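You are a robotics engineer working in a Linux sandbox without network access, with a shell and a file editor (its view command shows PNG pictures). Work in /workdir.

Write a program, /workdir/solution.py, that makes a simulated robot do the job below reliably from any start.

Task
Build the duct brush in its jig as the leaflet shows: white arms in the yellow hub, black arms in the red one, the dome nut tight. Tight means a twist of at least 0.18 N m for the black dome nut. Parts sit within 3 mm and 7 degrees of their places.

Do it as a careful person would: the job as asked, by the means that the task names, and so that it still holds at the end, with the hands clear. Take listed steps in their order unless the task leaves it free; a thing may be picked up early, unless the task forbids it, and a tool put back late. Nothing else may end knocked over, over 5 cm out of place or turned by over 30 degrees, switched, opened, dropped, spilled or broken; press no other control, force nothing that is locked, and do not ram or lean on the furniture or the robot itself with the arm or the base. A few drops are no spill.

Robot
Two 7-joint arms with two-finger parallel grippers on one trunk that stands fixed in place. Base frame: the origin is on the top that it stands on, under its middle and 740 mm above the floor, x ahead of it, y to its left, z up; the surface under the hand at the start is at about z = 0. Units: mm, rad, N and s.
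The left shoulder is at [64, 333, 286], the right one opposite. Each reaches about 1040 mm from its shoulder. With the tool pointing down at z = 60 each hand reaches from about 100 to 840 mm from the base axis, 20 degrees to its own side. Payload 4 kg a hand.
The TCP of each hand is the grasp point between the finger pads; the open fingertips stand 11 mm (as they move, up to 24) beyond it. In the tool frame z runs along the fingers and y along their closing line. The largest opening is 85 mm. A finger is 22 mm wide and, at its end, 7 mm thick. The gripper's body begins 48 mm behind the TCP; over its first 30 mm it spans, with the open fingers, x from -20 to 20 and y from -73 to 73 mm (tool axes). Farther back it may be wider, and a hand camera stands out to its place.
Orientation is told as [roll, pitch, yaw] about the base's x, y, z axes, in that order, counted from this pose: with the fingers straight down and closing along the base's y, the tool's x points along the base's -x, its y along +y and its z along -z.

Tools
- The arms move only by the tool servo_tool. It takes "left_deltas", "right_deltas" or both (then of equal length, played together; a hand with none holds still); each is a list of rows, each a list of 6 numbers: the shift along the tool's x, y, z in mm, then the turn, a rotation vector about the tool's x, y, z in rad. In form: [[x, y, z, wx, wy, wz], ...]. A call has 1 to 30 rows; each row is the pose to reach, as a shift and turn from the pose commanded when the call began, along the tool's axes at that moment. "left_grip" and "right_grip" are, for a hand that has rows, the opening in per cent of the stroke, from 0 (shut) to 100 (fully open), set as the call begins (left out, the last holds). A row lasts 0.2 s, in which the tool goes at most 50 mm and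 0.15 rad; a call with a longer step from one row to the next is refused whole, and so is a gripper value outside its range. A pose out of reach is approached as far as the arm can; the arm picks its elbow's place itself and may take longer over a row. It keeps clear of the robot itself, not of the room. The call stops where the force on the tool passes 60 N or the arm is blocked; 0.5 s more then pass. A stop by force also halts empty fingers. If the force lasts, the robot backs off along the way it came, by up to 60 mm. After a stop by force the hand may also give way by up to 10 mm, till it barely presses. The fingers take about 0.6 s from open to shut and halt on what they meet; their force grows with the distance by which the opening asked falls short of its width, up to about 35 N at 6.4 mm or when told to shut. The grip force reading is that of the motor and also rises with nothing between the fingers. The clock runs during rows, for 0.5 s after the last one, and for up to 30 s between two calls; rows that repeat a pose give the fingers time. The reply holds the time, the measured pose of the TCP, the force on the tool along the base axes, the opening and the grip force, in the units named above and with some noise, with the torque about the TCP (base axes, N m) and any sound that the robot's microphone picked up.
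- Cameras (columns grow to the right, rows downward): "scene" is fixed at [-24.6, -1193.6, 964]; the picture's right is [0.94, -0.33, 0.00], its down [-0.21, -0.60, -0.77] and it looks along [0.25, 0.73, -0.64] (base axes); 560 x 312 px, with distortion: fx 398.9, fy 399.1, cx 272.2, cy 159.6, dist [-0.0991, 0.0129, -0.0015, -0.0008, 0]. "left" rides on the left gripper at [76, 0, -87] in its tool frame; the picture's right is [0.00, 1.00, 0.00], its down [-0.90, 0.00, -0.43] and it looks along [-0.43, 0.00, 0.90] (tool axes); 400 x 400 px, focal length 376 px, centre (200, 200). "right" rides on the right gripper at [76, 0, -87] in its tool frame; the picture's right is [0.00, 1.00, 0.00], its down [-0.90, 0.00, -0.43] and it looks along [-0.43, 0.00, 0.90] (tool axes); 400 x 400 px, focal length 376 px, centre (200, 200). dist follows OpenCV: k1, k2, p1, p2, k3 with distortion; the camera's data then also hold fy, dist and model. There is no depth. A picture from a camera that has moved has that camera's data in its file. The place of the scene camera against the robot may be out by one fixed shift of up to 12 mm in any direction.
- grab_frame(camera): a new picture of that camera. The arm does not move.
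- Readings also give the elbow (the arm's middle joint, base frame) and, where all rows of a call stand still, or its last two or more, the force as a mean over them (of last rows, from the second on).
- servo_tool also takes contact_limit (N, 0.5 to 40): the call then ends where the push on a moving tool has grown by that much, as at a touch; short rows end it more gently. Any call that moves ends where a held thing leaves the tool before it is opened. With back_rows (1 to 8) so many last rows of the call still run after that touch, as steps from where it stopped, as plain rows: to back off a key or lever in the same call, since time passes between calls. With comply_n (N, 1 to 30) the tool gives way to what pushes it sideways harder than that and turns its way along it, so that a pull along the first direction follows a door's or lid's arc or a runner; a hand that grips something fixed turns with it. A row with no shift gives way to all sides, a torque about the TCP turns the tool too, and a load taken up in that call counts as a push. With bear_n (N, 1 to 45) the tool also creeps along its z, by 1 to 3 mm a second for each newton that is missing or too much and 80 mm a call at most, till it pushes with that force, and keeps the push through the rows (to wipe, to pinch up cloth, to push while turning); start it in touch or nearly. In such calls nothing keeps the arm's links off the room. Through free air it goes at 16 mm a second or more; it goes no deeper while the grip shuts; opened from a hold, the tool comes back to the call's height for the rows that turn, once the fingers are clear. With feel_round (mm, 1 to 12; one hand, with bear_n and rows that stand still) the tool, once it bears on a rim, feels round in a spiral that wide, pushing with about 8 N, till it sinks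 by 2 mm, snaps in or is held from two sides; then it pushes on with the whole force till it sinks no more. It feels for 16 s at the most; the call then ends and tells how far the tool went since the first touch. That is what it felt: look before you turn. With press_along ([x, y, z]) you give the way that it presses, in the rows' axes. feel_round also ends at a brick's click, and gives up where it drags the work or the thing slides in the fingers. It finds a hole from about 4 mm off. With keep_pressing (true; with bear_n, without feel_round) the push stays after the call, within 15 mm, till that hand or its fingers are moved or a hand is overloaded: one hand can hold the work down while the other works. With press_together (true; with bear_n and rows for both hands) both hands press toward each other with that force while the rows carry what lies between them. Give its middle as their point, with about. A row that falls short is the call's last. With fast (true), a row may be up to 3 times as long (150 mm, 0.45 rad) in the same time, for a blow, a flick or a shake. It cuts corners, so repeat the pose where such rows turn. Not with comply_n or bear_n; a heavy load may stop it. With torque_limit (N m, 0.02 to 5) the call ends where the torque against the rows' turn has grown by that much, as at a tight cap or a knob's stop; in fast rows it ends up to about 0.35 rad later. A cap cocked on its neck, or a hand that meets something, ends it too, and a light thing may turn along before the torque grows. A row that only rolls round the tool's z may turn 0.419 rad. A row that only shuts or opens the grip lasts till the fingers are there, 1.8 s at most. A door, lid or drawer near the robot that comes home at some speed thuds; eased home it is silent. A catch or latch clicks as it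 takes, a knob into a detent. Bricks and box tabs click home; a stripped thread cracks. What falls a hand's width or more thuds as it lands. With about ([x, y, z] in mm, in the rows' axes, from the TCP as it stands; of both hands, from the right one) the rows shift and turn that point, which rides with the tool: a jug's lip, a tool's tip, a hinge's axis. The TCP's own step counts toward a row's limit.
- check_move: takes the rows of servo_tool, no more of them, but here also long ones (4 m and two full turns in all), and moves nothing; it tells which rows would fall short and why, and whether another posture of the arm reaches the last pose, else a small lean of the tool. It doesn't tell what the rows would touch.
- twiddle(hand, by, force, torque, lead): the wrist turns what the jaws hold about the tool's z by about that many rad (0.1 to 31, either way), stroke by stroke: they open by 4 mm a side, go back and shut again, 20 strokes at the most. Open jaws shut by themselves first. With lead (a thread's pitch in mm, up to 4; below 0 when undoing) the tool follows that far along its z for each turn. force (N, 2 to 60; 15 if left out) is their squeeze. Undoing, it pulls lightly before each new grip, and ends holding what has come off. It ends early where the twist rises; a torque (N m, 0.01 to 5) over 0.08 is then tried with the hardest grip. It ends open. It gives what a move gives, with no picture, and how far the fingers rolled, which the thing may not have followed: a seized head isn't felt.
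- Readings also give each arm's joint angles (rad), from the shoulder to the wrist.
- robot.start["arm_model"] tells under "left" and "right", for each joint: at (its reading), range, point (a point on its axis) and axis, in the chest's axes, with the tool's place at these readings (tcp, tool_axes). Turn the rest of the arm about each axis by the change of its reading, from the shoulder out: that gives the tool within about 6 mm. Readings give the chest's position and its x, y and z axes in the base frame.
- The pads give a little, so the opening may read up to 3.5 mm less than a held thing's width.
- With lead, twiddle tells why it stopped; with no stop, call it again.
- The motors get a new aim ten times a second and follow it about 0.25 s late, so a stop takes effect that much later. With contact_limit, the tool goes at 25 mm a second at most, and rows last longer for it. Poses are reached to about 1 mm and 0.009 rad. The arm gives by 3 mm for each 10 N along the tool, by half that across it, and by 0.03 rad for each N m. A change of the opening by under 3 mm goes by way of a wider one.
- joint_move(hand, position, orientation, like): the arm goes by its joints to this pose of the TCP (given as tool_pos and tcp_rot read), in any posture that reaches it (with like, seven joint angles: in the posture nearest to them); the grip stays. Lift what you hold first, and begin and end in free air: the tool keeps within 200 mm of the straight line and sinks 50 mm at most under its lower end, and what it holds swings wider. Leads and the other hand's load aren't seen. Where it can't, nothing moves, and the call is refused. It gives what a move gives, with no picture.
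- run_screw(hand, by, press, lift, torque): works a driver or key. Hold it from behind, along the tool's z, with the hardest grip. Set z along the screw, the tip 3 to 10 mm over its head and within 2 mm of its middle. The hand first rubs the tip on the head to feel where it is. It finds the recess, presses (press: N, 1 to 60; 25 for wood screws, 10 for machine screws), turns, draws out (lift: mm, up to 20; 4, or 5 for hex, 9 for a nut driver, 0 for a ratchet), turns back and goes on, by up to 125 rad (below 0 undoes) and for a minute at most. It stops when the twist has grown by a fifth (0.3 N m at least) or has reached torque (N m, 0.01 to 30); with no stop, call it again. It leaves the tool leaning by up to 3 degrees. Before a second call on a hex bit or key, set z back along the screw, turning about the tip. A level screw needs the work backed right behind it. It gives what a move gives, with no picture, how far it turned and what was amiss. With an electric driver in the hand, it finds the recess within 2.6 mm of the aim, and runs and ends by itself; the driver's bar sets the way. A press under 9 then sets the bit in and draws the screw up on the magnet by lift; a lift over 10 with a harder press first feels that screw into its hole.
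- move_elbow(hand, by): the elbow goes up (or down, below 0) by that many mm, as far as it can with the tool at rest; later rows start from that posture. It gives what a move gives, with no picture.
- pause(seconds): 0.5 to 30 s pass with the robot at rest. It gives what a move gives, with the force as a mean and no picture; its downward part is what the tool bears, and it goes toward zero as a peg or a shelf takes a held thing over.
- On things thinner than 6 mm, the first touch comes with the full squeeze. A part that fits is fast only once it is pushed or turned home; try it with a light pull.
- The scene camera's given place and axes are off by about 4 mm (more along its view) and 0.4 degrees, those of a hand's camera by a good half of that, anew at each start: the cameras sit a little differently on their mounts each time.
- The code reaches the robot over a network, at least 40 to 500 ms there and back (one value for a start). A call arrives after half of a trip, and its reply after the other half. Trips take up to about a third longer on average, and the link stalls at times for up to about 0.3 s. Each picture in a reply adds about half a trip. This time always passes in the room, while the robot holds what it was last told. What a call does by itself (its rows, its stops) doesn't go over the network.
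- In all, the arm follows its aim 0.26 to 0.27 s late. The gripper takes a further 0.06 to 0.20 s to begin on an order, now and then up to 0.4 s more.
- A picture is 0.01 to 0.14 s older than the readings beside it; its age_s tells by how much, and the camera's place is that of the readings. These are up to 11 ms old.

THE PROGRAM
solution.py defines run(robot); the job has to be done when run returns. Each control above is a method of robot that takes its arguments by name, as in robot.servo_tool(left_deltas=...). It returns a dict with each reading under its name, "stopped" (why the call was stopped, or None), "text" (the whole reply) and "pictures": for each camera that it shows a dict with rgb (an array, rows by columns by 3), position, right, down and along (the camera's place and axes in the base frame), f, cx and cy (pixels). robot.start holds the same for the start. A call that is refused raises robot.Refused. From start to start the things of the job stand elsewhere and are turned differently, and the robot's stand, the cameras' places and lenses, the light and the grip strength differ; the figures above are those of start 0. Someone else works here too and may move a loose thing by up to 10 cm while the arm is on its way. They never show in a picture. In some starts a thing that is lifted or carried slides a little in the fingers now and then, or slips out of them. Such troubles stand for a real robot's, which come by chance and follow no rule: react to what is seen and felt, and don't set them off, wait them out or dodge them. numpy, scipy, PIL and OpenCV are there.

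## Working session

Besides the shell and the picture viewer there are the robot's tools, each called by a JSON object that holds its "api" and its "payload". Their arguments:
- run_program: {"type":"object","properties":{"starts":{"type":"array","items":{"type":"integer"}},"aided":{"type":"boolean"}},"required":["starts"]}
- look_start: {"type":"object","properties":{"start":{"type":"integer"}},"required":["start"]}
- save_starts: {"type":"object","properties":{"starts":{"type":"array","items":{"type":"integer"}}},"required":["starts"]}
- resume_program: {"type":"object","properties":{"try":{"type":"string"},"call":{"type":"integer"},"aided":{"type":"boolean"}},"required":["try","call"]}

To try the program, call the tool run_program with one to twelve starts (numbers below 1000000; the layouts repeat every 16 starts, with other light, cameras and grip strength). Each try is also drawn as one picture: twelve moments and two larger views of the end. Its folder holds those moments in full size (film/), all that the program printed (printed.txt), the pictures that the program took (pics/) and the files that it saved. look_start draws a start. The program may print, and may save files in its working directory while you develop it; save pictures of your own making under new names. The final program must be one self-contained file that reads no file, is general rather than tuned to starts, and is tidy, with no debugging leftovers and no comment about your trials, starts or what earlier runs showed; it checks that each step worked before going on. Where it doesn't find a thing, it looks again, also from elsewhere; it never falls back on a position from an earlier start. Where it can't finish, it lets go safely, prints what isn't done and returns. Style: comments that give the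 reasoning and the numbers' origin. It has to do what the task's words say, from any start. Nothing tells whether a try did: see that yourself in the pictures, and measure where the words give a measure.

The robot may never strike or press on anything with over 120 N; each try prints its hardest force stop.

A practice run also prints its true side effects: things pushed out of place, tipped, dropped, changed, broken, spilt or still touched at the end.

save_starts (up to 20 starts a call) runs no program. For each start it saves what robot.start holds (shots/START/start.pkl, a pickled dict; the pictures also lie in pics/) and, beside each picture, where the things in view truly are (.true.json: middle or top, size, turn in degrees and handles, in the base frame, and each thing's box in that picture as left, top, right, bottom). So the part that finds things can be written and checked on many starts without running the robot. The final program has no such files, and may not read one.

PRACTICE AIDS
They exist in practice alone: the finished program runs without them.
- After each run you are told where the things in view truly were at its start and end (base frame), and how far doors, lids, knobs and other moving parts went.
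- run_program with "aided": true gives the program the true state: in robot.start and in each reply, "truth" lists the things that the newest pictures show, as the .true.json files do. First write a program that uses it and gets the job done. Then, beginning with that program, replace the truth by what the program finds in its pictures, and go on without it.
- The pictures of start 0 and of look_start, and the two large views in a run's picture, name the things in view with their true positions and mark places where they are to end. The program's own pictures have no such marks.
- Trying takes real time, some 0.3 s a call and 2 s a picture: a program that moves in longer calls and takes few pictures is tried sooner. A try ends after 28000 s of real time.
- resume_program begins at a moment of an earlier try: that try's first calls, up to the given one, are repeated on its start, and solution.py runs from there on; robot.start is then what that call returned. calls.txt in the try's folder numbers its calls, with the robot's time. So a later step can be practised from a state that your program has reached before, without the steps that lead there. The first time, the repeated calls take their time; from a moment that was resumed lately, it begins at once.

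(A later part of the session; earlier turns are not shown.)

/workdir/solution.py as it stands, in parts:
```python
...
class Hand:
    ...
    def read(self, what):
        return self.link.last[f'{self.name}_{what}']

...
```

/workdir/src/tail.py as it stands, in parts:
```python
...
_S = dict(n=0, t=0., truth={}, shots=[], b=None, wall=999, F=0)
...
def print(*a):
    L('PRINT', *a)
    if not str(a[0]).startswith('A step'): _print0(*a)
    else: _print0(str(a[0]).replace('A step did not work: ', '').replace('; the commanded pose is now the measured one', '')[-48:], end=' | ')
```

```bash
cd /workdir && cat src/tail.py && cat dev.sh build.sh && cat hook.py && wc -l src/*.py
```

```text
# ================= development only
import pickle as _pk, sys as _sys, os as _os, time as _time, traceback as _tb
np.set_printoptions(precision=1, suppress=True, linewidth=220)
_S = dict(n=0, t=0., truth={}, shots=[], b=None, wall=999, F=0)
_log = open('log.txt', 'w', buffering=1)
def L(*a): print(f"[{_S['n']} {_S['t']:.0f}]", *a, file=_log)
def _who(k=2):
    f = _sys._getframe(k); out = []
    while f and len(out) < 3:
        n = f.f_code.co_name
        if n not in ('servo', 'move', 'go', 'call', '_call', 'w', 'shot', 'snap', 'steer', 'gets_to', 'persist', '<listcomp>') and not n.startswith('_'): out.append(n)
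        f = f.f_back
    return '<'.join(out)
def _desc(p): return f"{p.kind} {p.middle} yaw {np.degrees(heading(p.pose)):.1f} lean {np.degrees(lean(p.pose)):.1f} sup {p.support:.2f}"
def _kind(n):
    k = [k for k in ('jig', 'arbor', 'yellow', 'red', 'white', 'nut', 'disc', 'black') if k in n.replace('cover', '')]
    return k[0] if k else None
def _truth(p):
    c = [t for t in _S['truth'].values() if _kind(t['name']) == p.kind and 'centre' in t]
    if not c: return ''
    t = next((t for t in c if norm(np.array(t['centre']) - p.middle) < 25), c[0])
    return f" | TRUE yaw {t.get('yaw')} tilt {t.get('tilt')} d {p.middle - t['centre']}"
_call0 = Link.call
def _call(self, tool, **k):
    try: r = _call0(self, tool, **k)
    except Trouble as e:
        _S['n'] += 1; L('   REFUSED', tool, e, _who()); raise
    _S['n'] += 1; _S['t'] = r['time']
    if r['time'] > _S.get('cap', 4000): raise KeyboardInterrupt('cap')
    if tool == 'grab_frame' and r.get('truth'): _S['truth'] = dict(enumerate((r['truth'] + list(_S['truth'].values()))[:48]))
    h = k.get('hand') or k.get('camera') or ('left' if 'left_deltas' in k else 'right')
    b = _S['b']
    _S['el'] = max(_S.get('el', 0), r['left_elbow'][1]); _S['er'] = min(_S.get('er', 0), r['right_elbow'][1])
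    if b and b.bench.table is not None: _S['wall'] = min(b.bench.walls[2] - _S['el'], _S['er'] - b.bench.walls[1])
    if tool == 'check_move':
        if 'would meet' in r['text']: L('   check', h, r['text'][:200], _who())
        return r
    if tool == 'grab_frame':
        hand = [x for x in b.hands if x.name == h][0]
        p = r['pictures'][h]
        _S['shots'].append((_S['n'], h, {a: v for a, v in p.items() if a != 'rgb'}, hand.pose, hand.width, _who()))
        L('   shot', len(_S['shots']), h, np.array(r[h + '_tool_pos']), 'age', p.get('age_s'), _who()); return r
    o = {a: (round(v, 1) if isinstance(v, float) else v) for a, v in k.items() if 'deltas' not in a and a not in ('position', 'orientation', 'like', 'hand', 'press_along')}
    snd = [l for l in r['text'].split('\n') if 'sound' in l.lower() or 'thud' in l or 'click' in l]
    L('   ' + tool[:5], h[0], len(k.get(h + '_deltas', [])), np.array(r[h + '_tool_pos']), 'F', np.array(r[h + '_ft_force']), 'w', r[h + '_gripper_width'],
      'J3 %.2f el %.0f' % (r[h + '_joint angles'][2], r[h + '_elbow'][1]), o or '', 'STOP ' + r['stopped'] if r['stopped'] else '', snd or '', _who())
    return r
Link.call = _call
def _wrap(owner, name, after, before=None):
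    f = owner[name] if isinstance(owner, dict) else getattr(owner, name)
    static = not isinstance(owner, dict) and any(isinstance(c.__dict__.get(name), staticmethod) for c in owner.__mro__)
    def w(*a, **k):
        if before: before(*a, **k)
        r = f(*a, **k)
        if after: after(r, *a, **k)
        return r
    if isinstance(owner, dict): owner[name] = w
    else: setattr(owner, name, staticmethod(w) if static else w)
def _fit_after(r, part, views, *a, **k):
    who = _who(2)
    if not who.startswith(('measure', 'levelled', 'spot_astray')): L('  fit', who, _desc(r), 'moved', r.middle - part.middle, _truth(r))
_wrap(globals(), 'fit', _fit_after)
_wrap(globals(), 'measure', lambda r, g, *a, **k: 'spot_astray' in _who(2) or L('  measure', _desc(r), 'moved', r.middle - g.middle, _truth(r)))
_wrap(Bench, 'search', lambda r, s, v, wanted, *a: L('  search', wanted if len(wanted) == 1 else 'all', [f'{p.kind}{p.middle[:2].round()}{p.score:.2f}' for p in r]))
_wrap(Watcher, 'calibrate', lambda r, s, h: L('  mount', h.name, h.mount[:3, 3], np.degrees(rotvec(h.mount)) * 10, 'cast', h.cast * 100))
_wrap(Bench, 'learn', lambda r, s, v: L('  walls', np.array(s.walls)))
_wrap(Handler, 'close_on', None, lambda h, T, p, g: L(' close_on', h.name, p.kind, 'cost', round(g.cost, 1), 'slack %.2f' % h.slack(T), 'tilt %.0f' % np.degrees(np.arccos(-T[2, 2]))))
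_wrap(Handler, 'set_aside', None, lambda s, p: L('SET ASIDE', _desc(p)))
_wrap(Handler, 'hand_over', None, lambda s, *a: L('HAND OVER'))
_wrap(Builder, 'seat', lambda r, s, h, T: L(' seated', h.pose[:3, 3] - T[:3, 3], 'turn %.1f' % np.degrees(rotvec(h.pose @ inv(T))[2])))
def _snap(s, step, *a):
    L('STEP', step.__name__, s.to_do[:1], 'cpu %.0f' % _time.process_time())
    if s.bench.table is not None:
        hs = [{k: v for k, v in h.__dict__.items() if k in ('aim', 'parked', 'cast', 'mount')} for h in s.hands]
        d = {k: v for k, v in s.__dict__.items() if k not in ('link', 'hands', 'bench', 'loose', 'built')}
        bench = {k: v for k, v in s.bench.__dict__.items() if k not in ('grid',)}
        _S.setdefault('states', {})[_S['n']] = (hs, d, [(p.kind, p.pose) for p in s.loose], [(p.kind, p.pose) for p in s.built])
        _S['bench'] = bench; _save()
def _save():
    _pk.dump(dict(shots=_S['shots'], states=_S.get('states'), bench=_S.get('bench'), start={k: v for k, v in _S['start'].items() if k != 'pictures'}), open('state.pkl', 'wb'))
_wrap(Builder, 'persist', None, _snap)
_T0 = Trouble.__init__
def _tinit(self, *a):
    _T0(self, *a); L('TROUBLE', a[0], _who(2))
Trouble.__init__ = _tinit
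_wrap(Workplace, '__init__', lambda r, s, robot: _S.update(b=s))
_run0 = run
def _resume(robot, folder, n):
    st = _pk.load(open(f'/workdir/{folder}/state.pkl', 'rb'))
    robot.start.update({k: v for k, v in st['start'].items() if k not in robot.start})
    hs, d, loose, built = st['states'][n]
    _S['n'] = n
    def prepare(s):
        s.__dict__.update(d); s.bench.__dict__.update(st['bench'])
        for h, x in zip(s.hands, hs): h.__dict__.update(x)
        s.loose, s.built = [Part(*p) for p in loose], [Part(*p) for p in built]
    Builder.prepare = prepare
def run(robot):
    if robot.start['time'] > 0:
        folder, n = open('/workdir/resume.txt').read().split(); _resume(robot, folder, int(n))
    _S['start'] = robot.start
    if _os.path.exists('/workdir/hook.py'): exec(open('/workdir/hook.py').read(), globals())
    try: _run0(robot)
    except (Exception, KeyboardInterrupt):
        L(_tb.format_exc()); print(_tb.format_exc()[-200:])
    finally:
        _save(); print('time %.0f calls %d shots %d cpu %.0f elbow-wall %.0f' % (_S['t'], _S['n'], len(_S['shots']), _time.process_time(), _S['wall']))
def _near(p):
    c = [t for t in _S['truth'].values() if _kind(t['name']) == p.kind and 'centre' in t]
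    if not c: return ''
    t = min(c[:16], key=lambda t: norm(np.array(t['centre']) - p.middle))
    return f" | NEAR {t['centre']} yaw {t.get('yaw')} tilt {t.get('tilt')}"
def _astray_after(r, kind, views, around, known, bench):
    L('  ASTRAY', kind, len(views), 'views', around, _desc(r) + _near(r) if r else None)
    _S.setdefault('hunts', []).append((_S['n'], kind, list(range(len(_S['shots']) - len(views) + 1, len(_S['shots']) + 1)), around, [(p.kind, p.pose) for p in known], r and r.pose, list(_S['truth'].values())))
    _pk.dump(_S['hunts'], open('hunts.pkl', 'wb'))
_wrap(globals(), 'spot_astray', _astray_after)
_wrap(Builder, 'unbuild', None, lambda s, p: 'review' in _who(2) or L('UNBUILD', _desc(p)))

_print0 = print
def print(*a):
    L('PRINT', *a)
    if not str(a[0]).startswith('A step'): _print0(*a)
    else: _print0(str(a[0]).replace('A step did not work: ', '').replace('; the commanded pose is now the measured one', '')[-48:], end=' | ')
cd /workdir; sh build.sh; cat core.py src/tail.py > solution.py; python -m py_compile solution.py
cd /workdir; cat src/p[0-9].py > core.py
SEED=3; PROB=dict(white=.1,black=.15,nut=.7,yellow=.25,red=.35,disc=.35,arbor=.6)
_rng = np.random.default_rng(int(abs(_S['start']['left_tool_pos'][0]) * 10) + SEED)
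_line_up0 = Builder.line_up
_dropped = set()
def _line_up(self, hand, place):
    key = len(self.built)
    if key not in _dropped and _rng.random() < PROB.get(hand.part.kind, 0):
        _dropped.add(key)
        came = hand.pose[:3, 3]
        raised = place[0].pose @ place[1]
        raised = shift(z=(80 if hand.part.kind == 'arbor' else HOVER) - raised[2, 3]) @ raised @ inv(hand.hold)
        eye, ray = apply(raised, CAMERA), (raised @ turn(y=np.radians(16)))[:3, :3] @ GAZE
        goal = shift(*self.top.middle - (eye + ray * (self.top.middle[2] - eye[2]) / ray[2])) @ raised
        way = came[:2] - goal[:2, 3]; way = way / norm(way) * _rng.uniform(10, 150)
        if self.gets_to(hand, shift(*way) @ goal):
            hand.move(goal, goal, goal, grip=hand.grasp.width + 10, step=max(5, norm(way) / 4))
            hand.grip(0)
            L('FORCED DROP', hand.part.kind, len(self.built), goal[:3, 3], way)
            self.still_held(hand)
    _dropped.add(key)
    return _line_up0(self, hand, place)
Builder.line_up = _line_up
   257 src/p1.py
   311 src/p2.py
   428 src/p3.py
   154 src/p4.py
   361 src/p5.py
   242 src/p6.py
   357 src/p7.py
   126 src/tail.py
  2236 total
```

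```bash
cd /workdir && python - <<'E'
s=open('src/tail.py').read()
s=s.replace("""def L(*a): print(f"[{_S['n']} {_S['t']:.0f}]", *a, file=_log)""","""import builtins as _bi
def L(*a): _bi.print(f"[{_S['n']} {_S['t']:.0f}]", *a, file=_log)""")
s=s.replace("_print0 = print\n","_print0 = _bi.print\n")
open('src/tail.py','w').write(s)
E
sh dev.sh; mkdir -p /tmp/smoke && cd /tmp/smoke && cp /workdir/solution.py . && python -c "
import solution as s
s.L('x'); s.print('A step did not work: hello'); s.print('abc')
"; cat log.txt
```

```text
hello | abc
[0 0] x
[0 0] PRINT A step did not work: hello
[0 0] PRINT abc
```

```bash
cd /workdir && cat src/p1.py src/p2.py
```

```text
"""Builds the duct brush in its jig.

Units are mm, rad and N; a pose is a 4 x 4 matrix in the robot's base frame.
"""
from contextlib import suppress
from functools import cache
from itertools import product

import cv2
import numpy as np
from scipy import ndimage
from scipy.spatial import cKDTree
from scipy.spatial.transform import Rotation

PI = np.pi
UP = np.array([0., 0., 1.])


class Trouble(Exception):
    """A step did not work; the text says what was seen or felt."""


# ---------------------------------------------------------------- poses

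def shift(x=0., y=0., z=0.):
    T = np.eye(4)
    T[:3, 3] = x, y, z
    return T


def turn(x=0., y=0., z=0.):
    """The pose that only turns, by this rotation vector."""
    T = np.eye(4)
    T[:3, :3] = cv2.Rodrigues(np.array([x, y, z], float))[0]
    return T


def inv(T):
    U = np.eye(4)
    U[:3, :3] = T[:3, :3].T
    U[:3, 3] = -T[:3, 3] @ T[:3, :3]
    return U


def apply(T, points):
    return np.asarray(points) @ T[:3, :3].T + T[:3, 3]


def rotvec(T):
    return Rotation.from_matrix(T[:3, :3]).as_rotvec()


def norm(v):
    return np.linalg.norm(v, axis=-1)


def wrap(angle, period=2 * PI):
    return (angle + period / 2) % period - period / 2


def gap(A, B):
    """The distance and the angle between two poses."""
    return norm(A[:3, 3] - B[:3, 3]), norm(rotvec(inv(A) @ B))


def between(A, B, s):
    D = inv(A) @ B
    return A @ shift(*D[:3, 3] * s) @ turn(*rotvec(D) * s)


def heading(T):
    return np.arctan2(T[1, 0], T[0, 0])


def lean(T):
    """The angle between a pose's z and the upright."""
    return np.arccos(np.clip(T[2, 2], -1, 1))


# Fingers straight down; the tool's x, and with it the camera, points along -x.
DOWN = np.diag([-1., 1., -1., 1.])


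# ---------------------------------------------------------------- arms

class Hand:
    """One arm with its gripper and camera.

    Its moves are planned for the posture with the elbow straight up (third joint
    at zero), in which the joint angles follow from the pose in closed form.
    """

    def __init__(self, link, name):
        self.link, self.name = link, name
        self.side = 1 if name == 'left' else -1
        start = link.robot.start
        model = start['arm_model'][name]
        points = np.array(model['point'])
        self.shoulder = points[1] @ np.array(start['chest axes']) + start['chest position']
        self.upper = norm(points[3] - points[1])
        self.fore = norm(points[5] - points[3])
        self.reach = norm(np.array(model['tcp']) - points[5])
        self.range = np.array(model['range'])
        roll, bend = self.side * UP, [0, 1, 0]
        self.axes = np.array([-roll, bend, roll, bend, roll, bend, roll])
        self.aim = self.pose      # rows count from the pose last commanded, not from the one read
        self.parked = False
        self.trail = []           # the routes it has taken since it last parked, gripped or let go
        self.cast = self.mount = None                 # its camera's colour cast and error on its mount
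        self.part = self.grasp = self.hold = None     # what it holds, how, and that part's pose in the tool's frame

    def read(self, what):
        return self.link.last[f'{self.name}_{what}']

    @property
    def pose(self):
        T = shift(*self.read('tool_pos'))
        T[:3, :3] = Rotation.from_euler('xyz', self.read('tcp_rot')).as_matrix()
        return T @ DOWN

    @property
    def width(self):
        return self.read('gripper_width')

    @property
    def askew(self):
        """Whether the elbow has wandered far from straight up."""
        return abs(self.read('joint angles')[2]) > 0.4

    def joints(self, T):
        """The joint angles for a pose, or None where the wrist is out of reach."""
        d = T[:3, 3] - self.reach * T[:3, 2] - self.shoulder
        a, b, c = self.upper, self.fore, norm(d)
        if not a - b < c < a + b:
            return None
        azimuth = np.arctan2(d[1], d[0])
        bend = PI - np.arccos((a * a + b * b - c * c) / (2 * a * b))
        lift = np.arctan2(norm(d[:2]), d[2]) - np.arccos((a * a + c * c - b * b) / (2 * a * c))
        M = (turn(z=azimuth) @ turn(y=lift + bend))[:3, :3].T @ T[:3, :3] * [-1, -1, 1]
        return np.array([-self.side * azimuth, lift, 0, bend,
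                         self.side * np.arctan2(M[1, 2], M[0, 2]), np.arccos(np.clip(M[2, 2], -1, 1)),
                         self.side * np.arctan2(M[2, 1], -M[2, 0])])

    def frames(self, q):
        """The frame of each joint, and last the tool's; in turn the joints roll about their z and bend about their y."""
        frames = [shift(*self.shoulder)]
        for i, length in enumerate((0, self.upper, 0, self.fore, 0, 0, self.reach)):
            frames.append(frames[-1] @ turn(*self.axes[i] * q[i]) @ shift(z=length))
        return frames[:7] + [frames[7] @ turn(z=PI)]

    def chain(self, q):
        """The elbow, the wrist and the tool's pose at these joint angles."""
        frames = self.frames(q)
        return frames[2][:3, 3], frames[4][:3, 3], frames[7]

    def elbows(self, poses):
        """Where the elbow will be at each of these poses: servo_tool takes the least joint motion for each step."""
        q, found = np.array(self.read('joint angles')), []
        error = self.read('elbow') - self.chain(q)[0]
        for A, B in zip([self.aim, *poses], poses):
            for s in np.linspace(0, 1, int(gap(A, B)[0] / 25) + 3)[1:]:
                *frames, tool = self.frames(q)
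                axes = [frame[:3, :3] @ axis for frame, axis in zip(frames, self.axes)]
                slopes = np.array([[*np.cross(axis, tool[:3, 3] - frame[:3, 3]), *axis] for frame, axis in zip(frames, axes)])
                T = between(A, B, s)
                q = q + np.linalg.pinv(slopes.T) @ np.r_[T[:3, 3] - tool[:3, 3], rotvec(T @ inv(tool))]
            found.append(self.chain(q)[0] + error)
        return np.array(found)

    def slack(self, T):
        """How far (rad) a pose keeps from the joints' stops and from a stretched arm or wrist."""
        q = self.joints(T)
        if q is None:
            return -1.
        room = np.minimum(q - self.range[:, 0], self.range[:, 1] - q)
        room[[0, 4, 6]] -= 0.2      # these three take up the elbow's sideways wander
        room[3] *= 3                # the elbow's bend is not touched by it
        return min(room.min(), q[3] - 0.3, q[5] - 0.25)

    def path(self, A, B):
        """Poses from A to B along which every joint turns evenly, so that none meets its stop."""
        a, b = self.joints(A), self.joints(B)
        n = int(np.abs(b - a).max() / 0.12) + 1
        return [self.chain(a + (b - a) * (i + 1) / n)[2] for i in range(n)]

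    def rows(self, poses):
        steps = [inv(self.aim) @ T for T in poses]
        return {f'{self.name}_deltas': [[float(v) for v in (*D[:3, 3], *rotvec(D))] for D in steps]}

    def can_follow(self, poses):
        """Asks the robot whether the arm would get through these poses without meeting the robot itself."""
        some = [poses[round(i)] for i in np.linspace(0, len(poses) - 1, min(len(poses), 30))]
        return 'would meet' not in self.link.call('check_move', **self.rows(some))['text']

    def servo(self, poses, grip=None, **options):
        """One servo call with a row for each pose; grip is the opening in mm. Returns why it stopped."""
        options.update(self.rows(poses))
        if grip is not None:
            options[f'{self.name}_grip'] = float(np.clip(grip / 0.85, 0, 100))
        stopped = self.link.call('servo_tool', **options)['stopped']
        if stopped or 'bear_n' in options or 'comply_n' in options:
            self.aim = self.pose
            return stopped
        # Poses are reached to about 1 mm and 0.009 rad; a miss beyond that means that the aim was misjudged.
        far, angle = gap(self.pose, poses[-1])
        self.aim = between(self.pose, poses[-1], 0.7 / max(1, far, angle / 0.009))
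        return 'the arm fell short' if far > 12 or angle > 0.1 else None

    def move(self, *poses, grip=None, step=45., **options):
        """Goes through the poses in straight lines, step mm a row; returns why it stopped, or None."""
        todo = list(poses)
        while todo:
            at, rows = self.aim, []
            # A call ends before its turn nears half a circle, where rotation vectors jump.
            while todo and len(rows) < 30 and gap(self.aim, at)[1] < 2.6:
                far, angle = gap(at, todo[0])
                n = int(max(far / step, angle / 0.135)) + 1
                at = between(at, todo[0], 1 / n)
                rows.append(at)
                if n == 1:
                    todo.pop(0)
            stopped = self.servo(rows, grip, **options)
            if stopped:
                return stopped
        return None

    def go(self, *poses, **options):
        """A move through free air."""
        if stopped := self.move(*poses, **options):
            raise Trouble(f'the {self.name} hand was stopped: {stopped}')

    def grip(self, opening):
        self.servo([self.aim], opening)

    def swing(self, T):
        """Goes to a pose by the joints, which also sets the elbow straight up again."""
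        self.link.call('joint_move', hand=self.name, position=T[:3, 3].tolist(), like=self.joints(T).tolist(),
                       orientation=Rotation.from_matrix((T @ DOWN)[:3, :3]).as_euler('xyz').tolist())
        self.aim = T if gap(self.pose, T)[0] < 3 else self.pose

    def shot(self):
        return self.link.call('grab_frame', camera=self.name)['pictures'][self.name], self.pose, self.width


class Link:
    """The robot with its latest readings."""

    def __init__(self, robot):
        self.robot, self.last = robot, robot.start

    def call(self, tool, **arguments):
        try:
            reply = getattr(self.robot, tool)(**arguments)
        except self.robot.Refused as refusal:
            raise Trouble(f'{tool} was refused: {refusal}') from None
        self.last = {**self.last, **reply}
        return self.last


# ---------------------------------------------------------------- shapes
# All sizes were measured from close pictures. Every shape is a list of convex pieces, each
# given by its corners. A part's frame lies in the middle of its foot, with z up as it is built in.

def ring(radius, *heights, n=48):
    a = np.arange(n) * 2 * PI / n
    return np.vstack([np.c_[radius * np.cos(a), radius * np.sin(a), np.full(n, z)] for z in heights])


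def hexagon(*heights, across=12.):
    """The arbor's section, with one flat facing x."""
    return apply(turn(z=PI / 6), ring(across / np.sqrt(3), *heights, n=6))


def box(xs, ys, zs):
    return np.array([[x, y, z] for x in xs for y in ys for z in zs], float)


def fingertip(opening):
    """How far the fingertips stand beyond the TCP (felt on the table)."""
    return np.interp(opening, [0, 12, 30, 42, 60, 85], [24, 24.5, 23.7, 22.1, 18.5, 11])


def finger_pieces(opening):
    """Pad, finger, knuckle and linkage of both sides, in the tool's frame."""
    y, tip, part = opening / 2, fingertip(opening), opening / 85
    linkage = [[x, *yz] for x in (-14, 14) for yz in ((y + 15, tip - 42), (20, -85), (y + 31, tip - 46),
                                                      (62 + 8 * part, -60 - 24 * part))]
    pieces = [box((-11, 11), (y, y + 7), (tip - 37.5, tip)), box((-8, 8), (y + 7, y + 16), (tip - 42, tip - 11)),
              box((-19.5, 19.5), (y + 2, y + 19), (-55, tip - 37)), np.array(linkage)]
    return [piece * [1, side, 1] for piece in pieces for side in (1, -1)]


# Palm, wrist and hand camera.
BODY_PIECES = [box((-20, 20), (-38, 38), (-78, -48)), box((-40, 40), (-40, 40), (-310, -78)),
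               box((40, 100), (-48, 48), (-125, -78))]
CAMERA = np.array([76., 0., -87.])
GAZE = np.array([-0.432, 0., 0.902])

ARMS, HUBS = ('white', 'black'), ('yellow', 'red')
NAMES = dict(jig='jig', arbor='arbor', yellow='yellow hub', red='red hub', white='white arm',
             black='black arm', disc='cover disc', nut='dome nut')
BRUSH_RADIUS, BRUSH_TOP = 124., 110.
POCKET_RADIUS, POCKET_FLOOR = 36., 4.
BOARD = 9.      # the thickness of the two boards on which most parts lie
# The red hub's pockets lie between the flats of its bore, the yellow hub's face them.
POCKETS = {kind: [turn(z=first + k * PI / 3) @ shift(POCKET_RADIUS, 0, POCKET_FLOOR) for k in range(6)]
           for kind, first in (('yellow', 0.), ('red', PI / 6))}
BLOCK = box((-8, 8), (-6, 6), (0, 24))
WIRE = shift(z=18) @ turn(y=PI / 2)     # its z runs along an arm's wire
BRISTLES = apply(WIRE, ring(11.5, 21, 86, n=16))
DOME = np.vstack([ring(15.4, 0, 14, n=24)] +
                 [ring(15.7 * np.cos(a), 17 + 16 * np.sin(a), n=24) for a in np.linspace(0, 1.2, 6)])
SOLIDS = dict(
    jig=[ring(65, 0, 15), np.vstack([ring(24, 15), ring(20, 42)])],
    arbor=[hexagon(0, 22), ring(16, 22, 27, n=24), hexagon(27, 83), ring(4, 83, 115, n=12)],
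    disc=[ring(48.7, 0, 4.2), ring(13, 4, 17, n=24)], nut=[DOME],
    **{kind: [ring(48.7, 0, 15.8), ring(13, 16, 28, n=24)] for kind in HUBS},
    **{kind: [BLOCK, BRISTLES, apply(WIRE, ring(1.5, 8, 21, n=4))] for kind in ARMS})


class Part:
    def __init__(self, kind, pose):
        self.kind, self.pose = kind, pose
        self.support = 0.       # the share of its outline that was found in the pictures
        self.tried = []         # the (hand, grasp) pairs already used on it
        self.astray = False     # it fell, or lies among other things, and its pose is only roughly known

    @property
    def middle(self):
        low, high = (f(np.vstack(SOLIDS[self.kind]), 0) for f in (np.min, np.max))
        return apply(self.pose, (low + high) / 2)

    @property
    def upright(self):
        return lean(self.pose) < 0.45

    def solids(self):
        return [apply(self.pose, piece) for piece in SOLIDS[self.kind]]

    def bulk(self):
        """Points on and in the part."""
        return np.vstack([piece * s + piece.mean(0) * (1 - s) for piece in self.solids() for s in (1, 0.6, 0.2)])

    def distance(self, other):
        """The gap between two parts, seen from above."""
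        return cKDTree(self.bulk()[:, :2]).query(other.bulk()[:, :2])[0].min()


# ---------------------------------------------------------------- pictures

def ramp(x, zero, one):
    return np.clip((x - zero) / (one - zero), 0, 1)


def blur(image, sigma):
    return cv2.GaussianBlur(image, (0, 0), sigma)


def chroma(rgb):
    """log(R / G) and log(B / G), which shade and exposure leave alone."""
    logs = np.log(blur(rgb.astype(np.float32), 0.9) + 4)
    return logs[..., 0] - logs[..., 1], logs[..., 2] - logs[..., 1]


def colour_cast(pictures):
    """A camera's colour cast, from the table's green, which lies at (-0.14, -0.11) without one."""
    both = np.concatenate([np.stack(chroma(p['rgb']), -1)[:250].reshape(-1, 2) for p in pictures])
    # The grey fingers in the lower corners say roughly where grey lies; the table is far larger.
    grey = np.median(np.concatenate([np.stack(chroma(p['rgb']), -1)[310:380, [8, 16, 384, 392]].reshape(-1, 2)
                                     for p in pictures]), 0)
    green = grey + [-0.14, -0.11]
    for radius in (0.09, 0.06, 0.05, 0.05):
        green = np.median(both[norm(both - green) < radius], 0)
    return green - [-0.14, -0.11]


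class View:
    """A hand camera's picture, with maps (0 to 1) of what each pixel shows."""

    def __init__(self, picture, tool, opening, cast, mount):
        self.told = shift(*picture['position'])
        self.told[:3, :3] = Rotation.from_matrix(np.c_[picture['right'], picture['down'], picture['along']]).as_matrix()
        self.tool, self.opening = tool, opening
        self.f, self.centre = picture['f'], np.array([picture['cx'], picture['cy']]) - 0.5
        rgb = picture['rgb'].astype(np.float32)
        self.shape = rgb.shape[:2]
        self.place(mount)

        u, v = (c - np.float32(k) for c, k in zip(chroma(rgb), cast))
        # The table (-0.14, -0.11), the boards (0.16, -0.29) and their blends lie on one line;
        # greyness is the distance from it, 1 at the colourless parts.
        greyness = (0.51 * u + 0.86 * v) / 0.166 + 1
        yellow, red = ramp(v, -0.5, -0.8), ramp(u + 0.5 * v, 0.25, 0.65)
        blue = ramp(v - 0.6 * u, 0.12, 0.3)
        grey = ramp(greyness, 0.2, 0.8) * (1 - red) * (1 - blue)
        ground = ramp(greyness, 0.65, 0.35) * (1 - yellow)
        # Table and boards are about as bright in green, so that channel scales the brightness.
        level = np.median(rgb[..., 1][self.free & (ground >= min(0.5, ground[self.free].max()))])
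        self.rgb = blur(rgb / level, 0.5)
        light = self.rgb[..., 1]
        wood = ground * ramp(u - 0.6 * v, 0.05, 0.2)
        self.maps = dict(yellow=yellow, red=red, blue=blue, grey=grey, ground=ground, light=light,
                         wood=wood, green=(ground - wood) * ramp(light, 0.45, 0.65), dark=ramp(light, 0.9, 0.1),
                         white=grey * ramp(light, 0.55, 0.95), black=ramp(light, 1.0, 0.6) * (0.15 + 0.85 * grey))
        self.maps['seam'] = ramp(np.abs(light - blur(light, 1.5)) / (blur(light, 1.5) + 0.02), 0.03, 0.2)
        for kind in ARMS:       # bristles stand in rows 3 mm apart
            self.maps[kind + ' fuzz'] = blur(self.maps[kind], 2.2)

    def place(self, mount):
        """Sets the camera's error on its mount (None while unknown) and masks the fingers."""
        self.pose = self.told if mount is None else self.told @ mount
        # A mount that is 5 mm off moves the fingers by 20 pixels.
        self.free = self.beside([apply(self.tool, piece) for piece in finger_pieces(self.opening)],
                                20 if mount is None else 2)

    def beside(self, pieces, margin):
        """The pixels that keep this many pixels from the pieces."""
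        hidden = np.zeros(self.shape, np.uint8)
        for piece in pieces:
            cv2.fillConvexPoly(hidden, cv2.convexHull(np.int32(self.project(piece))), 1)
        return cv2.dilate(hidden, np.ones((2 * margin + 1,) * 2, np.uint8)) == 0

    def project(self, points, pose=None):
        local = apply(inv(self.pose if pose is None else pose), points)
        return local[..., :2] / np.maximum(local[..., 2:], 5) * self.f + self.centre

    def sample(self, image, pixels):
        pixels = np.float32(pixels)
        return cv2.remap(image, pixels[..., 0], pixels[..., 1], cv2.INTER_LINEAR, borderMode=cv2.BORDER_REPLICATE)

    def shows(self, pixels, border=4):
        size = np.array(self.shape[::-1])
        cells = np.clip(np.round(pixels).astype(int), 0, size - 1)
        return ((pixels > border) & (pixels < size - 1 - border)).all(-1) & self.free[cells[..., 1], cells[..., 0]]


class Grid:
    """A map of the table; columns run along x and rows along y."""

    def __init__(self, low, high, cell):
        self.low, self.cell = np.array(low, float), cell
        self.size = tuple(int(n) for n in (np.array(high) - self.low) / cell + 1)
        self.xy = np.stack(np.meshgrid(*[self.low[i] + cell * np.arange(self.size[i]) for i in (0, 1)]), -1)

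    def blank(self):
        return np.zeros(self.size[::-1], np.float32)

    def cells(self, points):
        return (np.asarray(points)[..., :2] - self.low) / self.cell

    def at(self, image, points):
        cells = np.clip(np.round(self.cells(points)).astype(int), 0, np.array(self.size) - 1)
        return image[cells[..., 1], cells[..., 0]]

    def footprint(self, piece, grow=0.):
        mask = np.zeros(self.size[::-1], np.uint8)
        hull = cv2.convexHull(np.int32(self.cells(piece) * 8))
        cv2.fillConvexPoly(mask, hull, 1, shift=3)
        if grow:
            cv2.polylines(mask, [hull], True, 1, max(1, round(2 * grow / self.cell)), shift=3)
        return mask > 0

    def homography(self, view, z):
        """From the cells, lying on the level z, to the view's pixels."""
        world = np.array([[self.cell, 0, self.low[0]], [0, self.cell, self.low[1]], [0, 0, z], [0, 0, 1]])
        lens = np.array([[view.f, 0, view.centre[0]], [0, view.f, view.centre[1]], [0, 0, 1]])
        return lens @ (inv(view.pose) @ world)[:3]

    def lay(self, view, image, z):
        """The image as it would lie on the level z; zero where the view does not show that level."""
        return cv2.warpPerspective(np.float32(image), self.homography(view, z), self.size,
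                                   flags=cv2.INTER_LINEAR | cv2.WARP_INVERSE_MAP)

    def picture(self, view, mask, z):
        """The view's pixels that show a mask of the cells, lying on the level z."""
        return cv2.warpPerspective(np.uint8(mask), self.homography(view, z), view.shape[::-1]) > 0

    def mosaic(self, views, names, z, covers=()):
        """The mean of the views' maps on the level z; steep sight counts most, as it has least parallax."""
        sums, total = {name: self.blank() for name in names}, self.blank()
        for view in views:
            slant = norm(self.xy - view.pose[:2, 3]) / (view.pose[2, 3] - z)
            weight, shown = np.float32(1 / (1 + (slant / 0.4) ** 4)), view.free & view.beside(covers, 3)
            total += weight * self.lay(view, shown, z)
            for name in names:
                sums[name] += weight * self.lay(view, view.maps[name] * shown, z)
        return {name: image / (total + 1e-4) for name, image in sums.items()}, total > 0.01


# ---------------------------------------------------------------- finding parts

def patch(xs, ys):
    """Points that fill a rectangle and its mirror image across the x axis."""
    points = box(np.arange(xs[0], xs[1] + 0.1), np.arange(ys[0], ys[1] + 0.1), [0])
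    return np.vstack([points, points * [1, -1, 1]])


def annulus(inner, outer):
    points = patch((-outer, outer), (0, outer))
    return points[(norm(points) >= inner) & (norm(points) <= outer)]


# How each part looks from above: its pose on the table, the number of headings to try, and marks.
# A mark is a map, where it is high, where it is low, and how much the latter counts; the marks multiply.
LYING_ARBOR = shift(z=19.3) @ turn(y=PI / 2 + 0.136) @ turn(z=PI / 2)      # it rests on its flange and on its tip
LOOKS = dict(
    jig=[(shift(), 1, [('blue', annulus(10, 58), annulus(71, 77), 1.)])],
    disc=[(shift(), 1, [('grey', annulus(16, 43), annulus(54, 60), 1.)])],
    nut=[(shift(), 1, [('black', annulus(0, 12), annulus(22, 27), 1.)])],
    arbor=[(shift(), 1, [('white', annulus(9, 14), annulus(20, 25), 1.)]),
           (LYING_ARBOR, 90, [('white', patch((2, 112), (0, 2)), patch((34, 112), (11, 15)), 1.),
                              ('white', patch((22, 27), (0, 9)), patch((36, 46), (11, 15)), 0.5)])],
    **{kind: [(shift(), 1, [(kind, annulus(0, 44), annulus(54, 60), 1.)])] for kind in HUBS},
    **{kind: [(shift(), 72, [(kind, patch((24, 82), (3, 9)),
                              np.vstack([patch((24, 82), (16, 19)), patch((91, 97), (0, 10))]), 1.),
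                             ('white', patch((-5, 5), (0, 4)),
                              np.vstack([patch((11, 16), (5, 10)), patch((-16, -12), (0, 5))]), 1.)])]
       for kind in ARMS})
MOSAIC_MAPS = ('blue', 'grey', 'white', 'black', 'yellow', 'red', 'wood', 'green', 'ground')
MOSAIC_LEVEL = 22.      # about the height of what shows of most parts


def match(grid, maps, marks, headings):
    """For each cell the best score of a part's marks, and the heading that gives it."""
    best, best_heading = grid.blank(), grid.blank()
    for angle in np.arange(headings) * 2 * PI / headings:
        score = 1.
        for name, high, low, weight in marks:
            cells = np.round(apply(turn(z=angle), np.vstack([high, low]))[:, :2] / grid.cell).astype(int)
            corner = np.minimum(cells.min(0), 0)
            kernel = np.zeros((np.maximum(cells.max(0), 0) - corner + 1)[::-1], np.float32)
            np.add.at(kernel, tuple((cells - corner).T[::-1]),
                      np.r_[np.full(len(high), 1 / len(high)), np.full(len(low), -weight / len(low))])
            answer = cv2.filter2D(maps[name], -1, kernel, anchor=tuple(int(c) for c in -corner),
                                  borderType=cv2.BORDER_CONSTANT)
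            score = score * np.clip(answer, 0, 1) ** (1 / len(marks))
        best_heading[score > best] = angle
        best = np.maximum(best, score)
    return best, best_heading


def find(grid, maps, wanted, around=None, trust=1.):
    """The likeliest parts, up to so many of each kind, to about 4 mm; those near the point around are favoured."""
    trust = grid.blank() + trust
    favour = trust if around is None else trust * (1 - norm(grid.xy - around[:2]) / 600)
    answers = [(kind, rest, *match(grid, maps, marks, headings))
               for kind, count in wanted.items() if count for rest, headings, marks in LOOKS[kind]]
    on_board = blur(maps['wood'], 12 / grid.cell) > 0.5 * blur(maps['ground'], 12 / grid.cell)
    parts = []
    while answers:
        kind, rest, score, headings = max(answers, key=lambda a: (a[2] * favour).max())
        cell = np.unravel_index((score * favour).argmax(), score.shape)
        if score[cell] * trust[cell] < 0.45:        # true parts score 0.65 or more
            break
        part = Part(kind, shift(*grid.xy[cell], BOARD * on_board[cell]) @ turn(z=headings[cell]) @ rest)
        part.score = score[cell]
        parts.append(part)
        if sum(p.kind == kind for p in parts) == wanted[kind]:
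            answers = [a for a in answers if a[0] != kind]
        # No other part can lie on this one, though bristles may reach over a plate.
        covered = np.any([grid.footprint(piece, 5) for piece in part.solids()], 0)
        for other, other_rest, other_score, other_headings in answers:
            other_score[covered] = 0
            if other_rest is LYING_ARBOR or other in ARMS:
                for reach in (30,) if kind in ('jig', 'disc', *HUBS) else (30, 55, 80):
                    other_score[grid.at(covered, grid.xy + reach * np.stack(
                        [np.cos(other_headings), np.sin(other_headings)], -1))] = 0
    return parts
```

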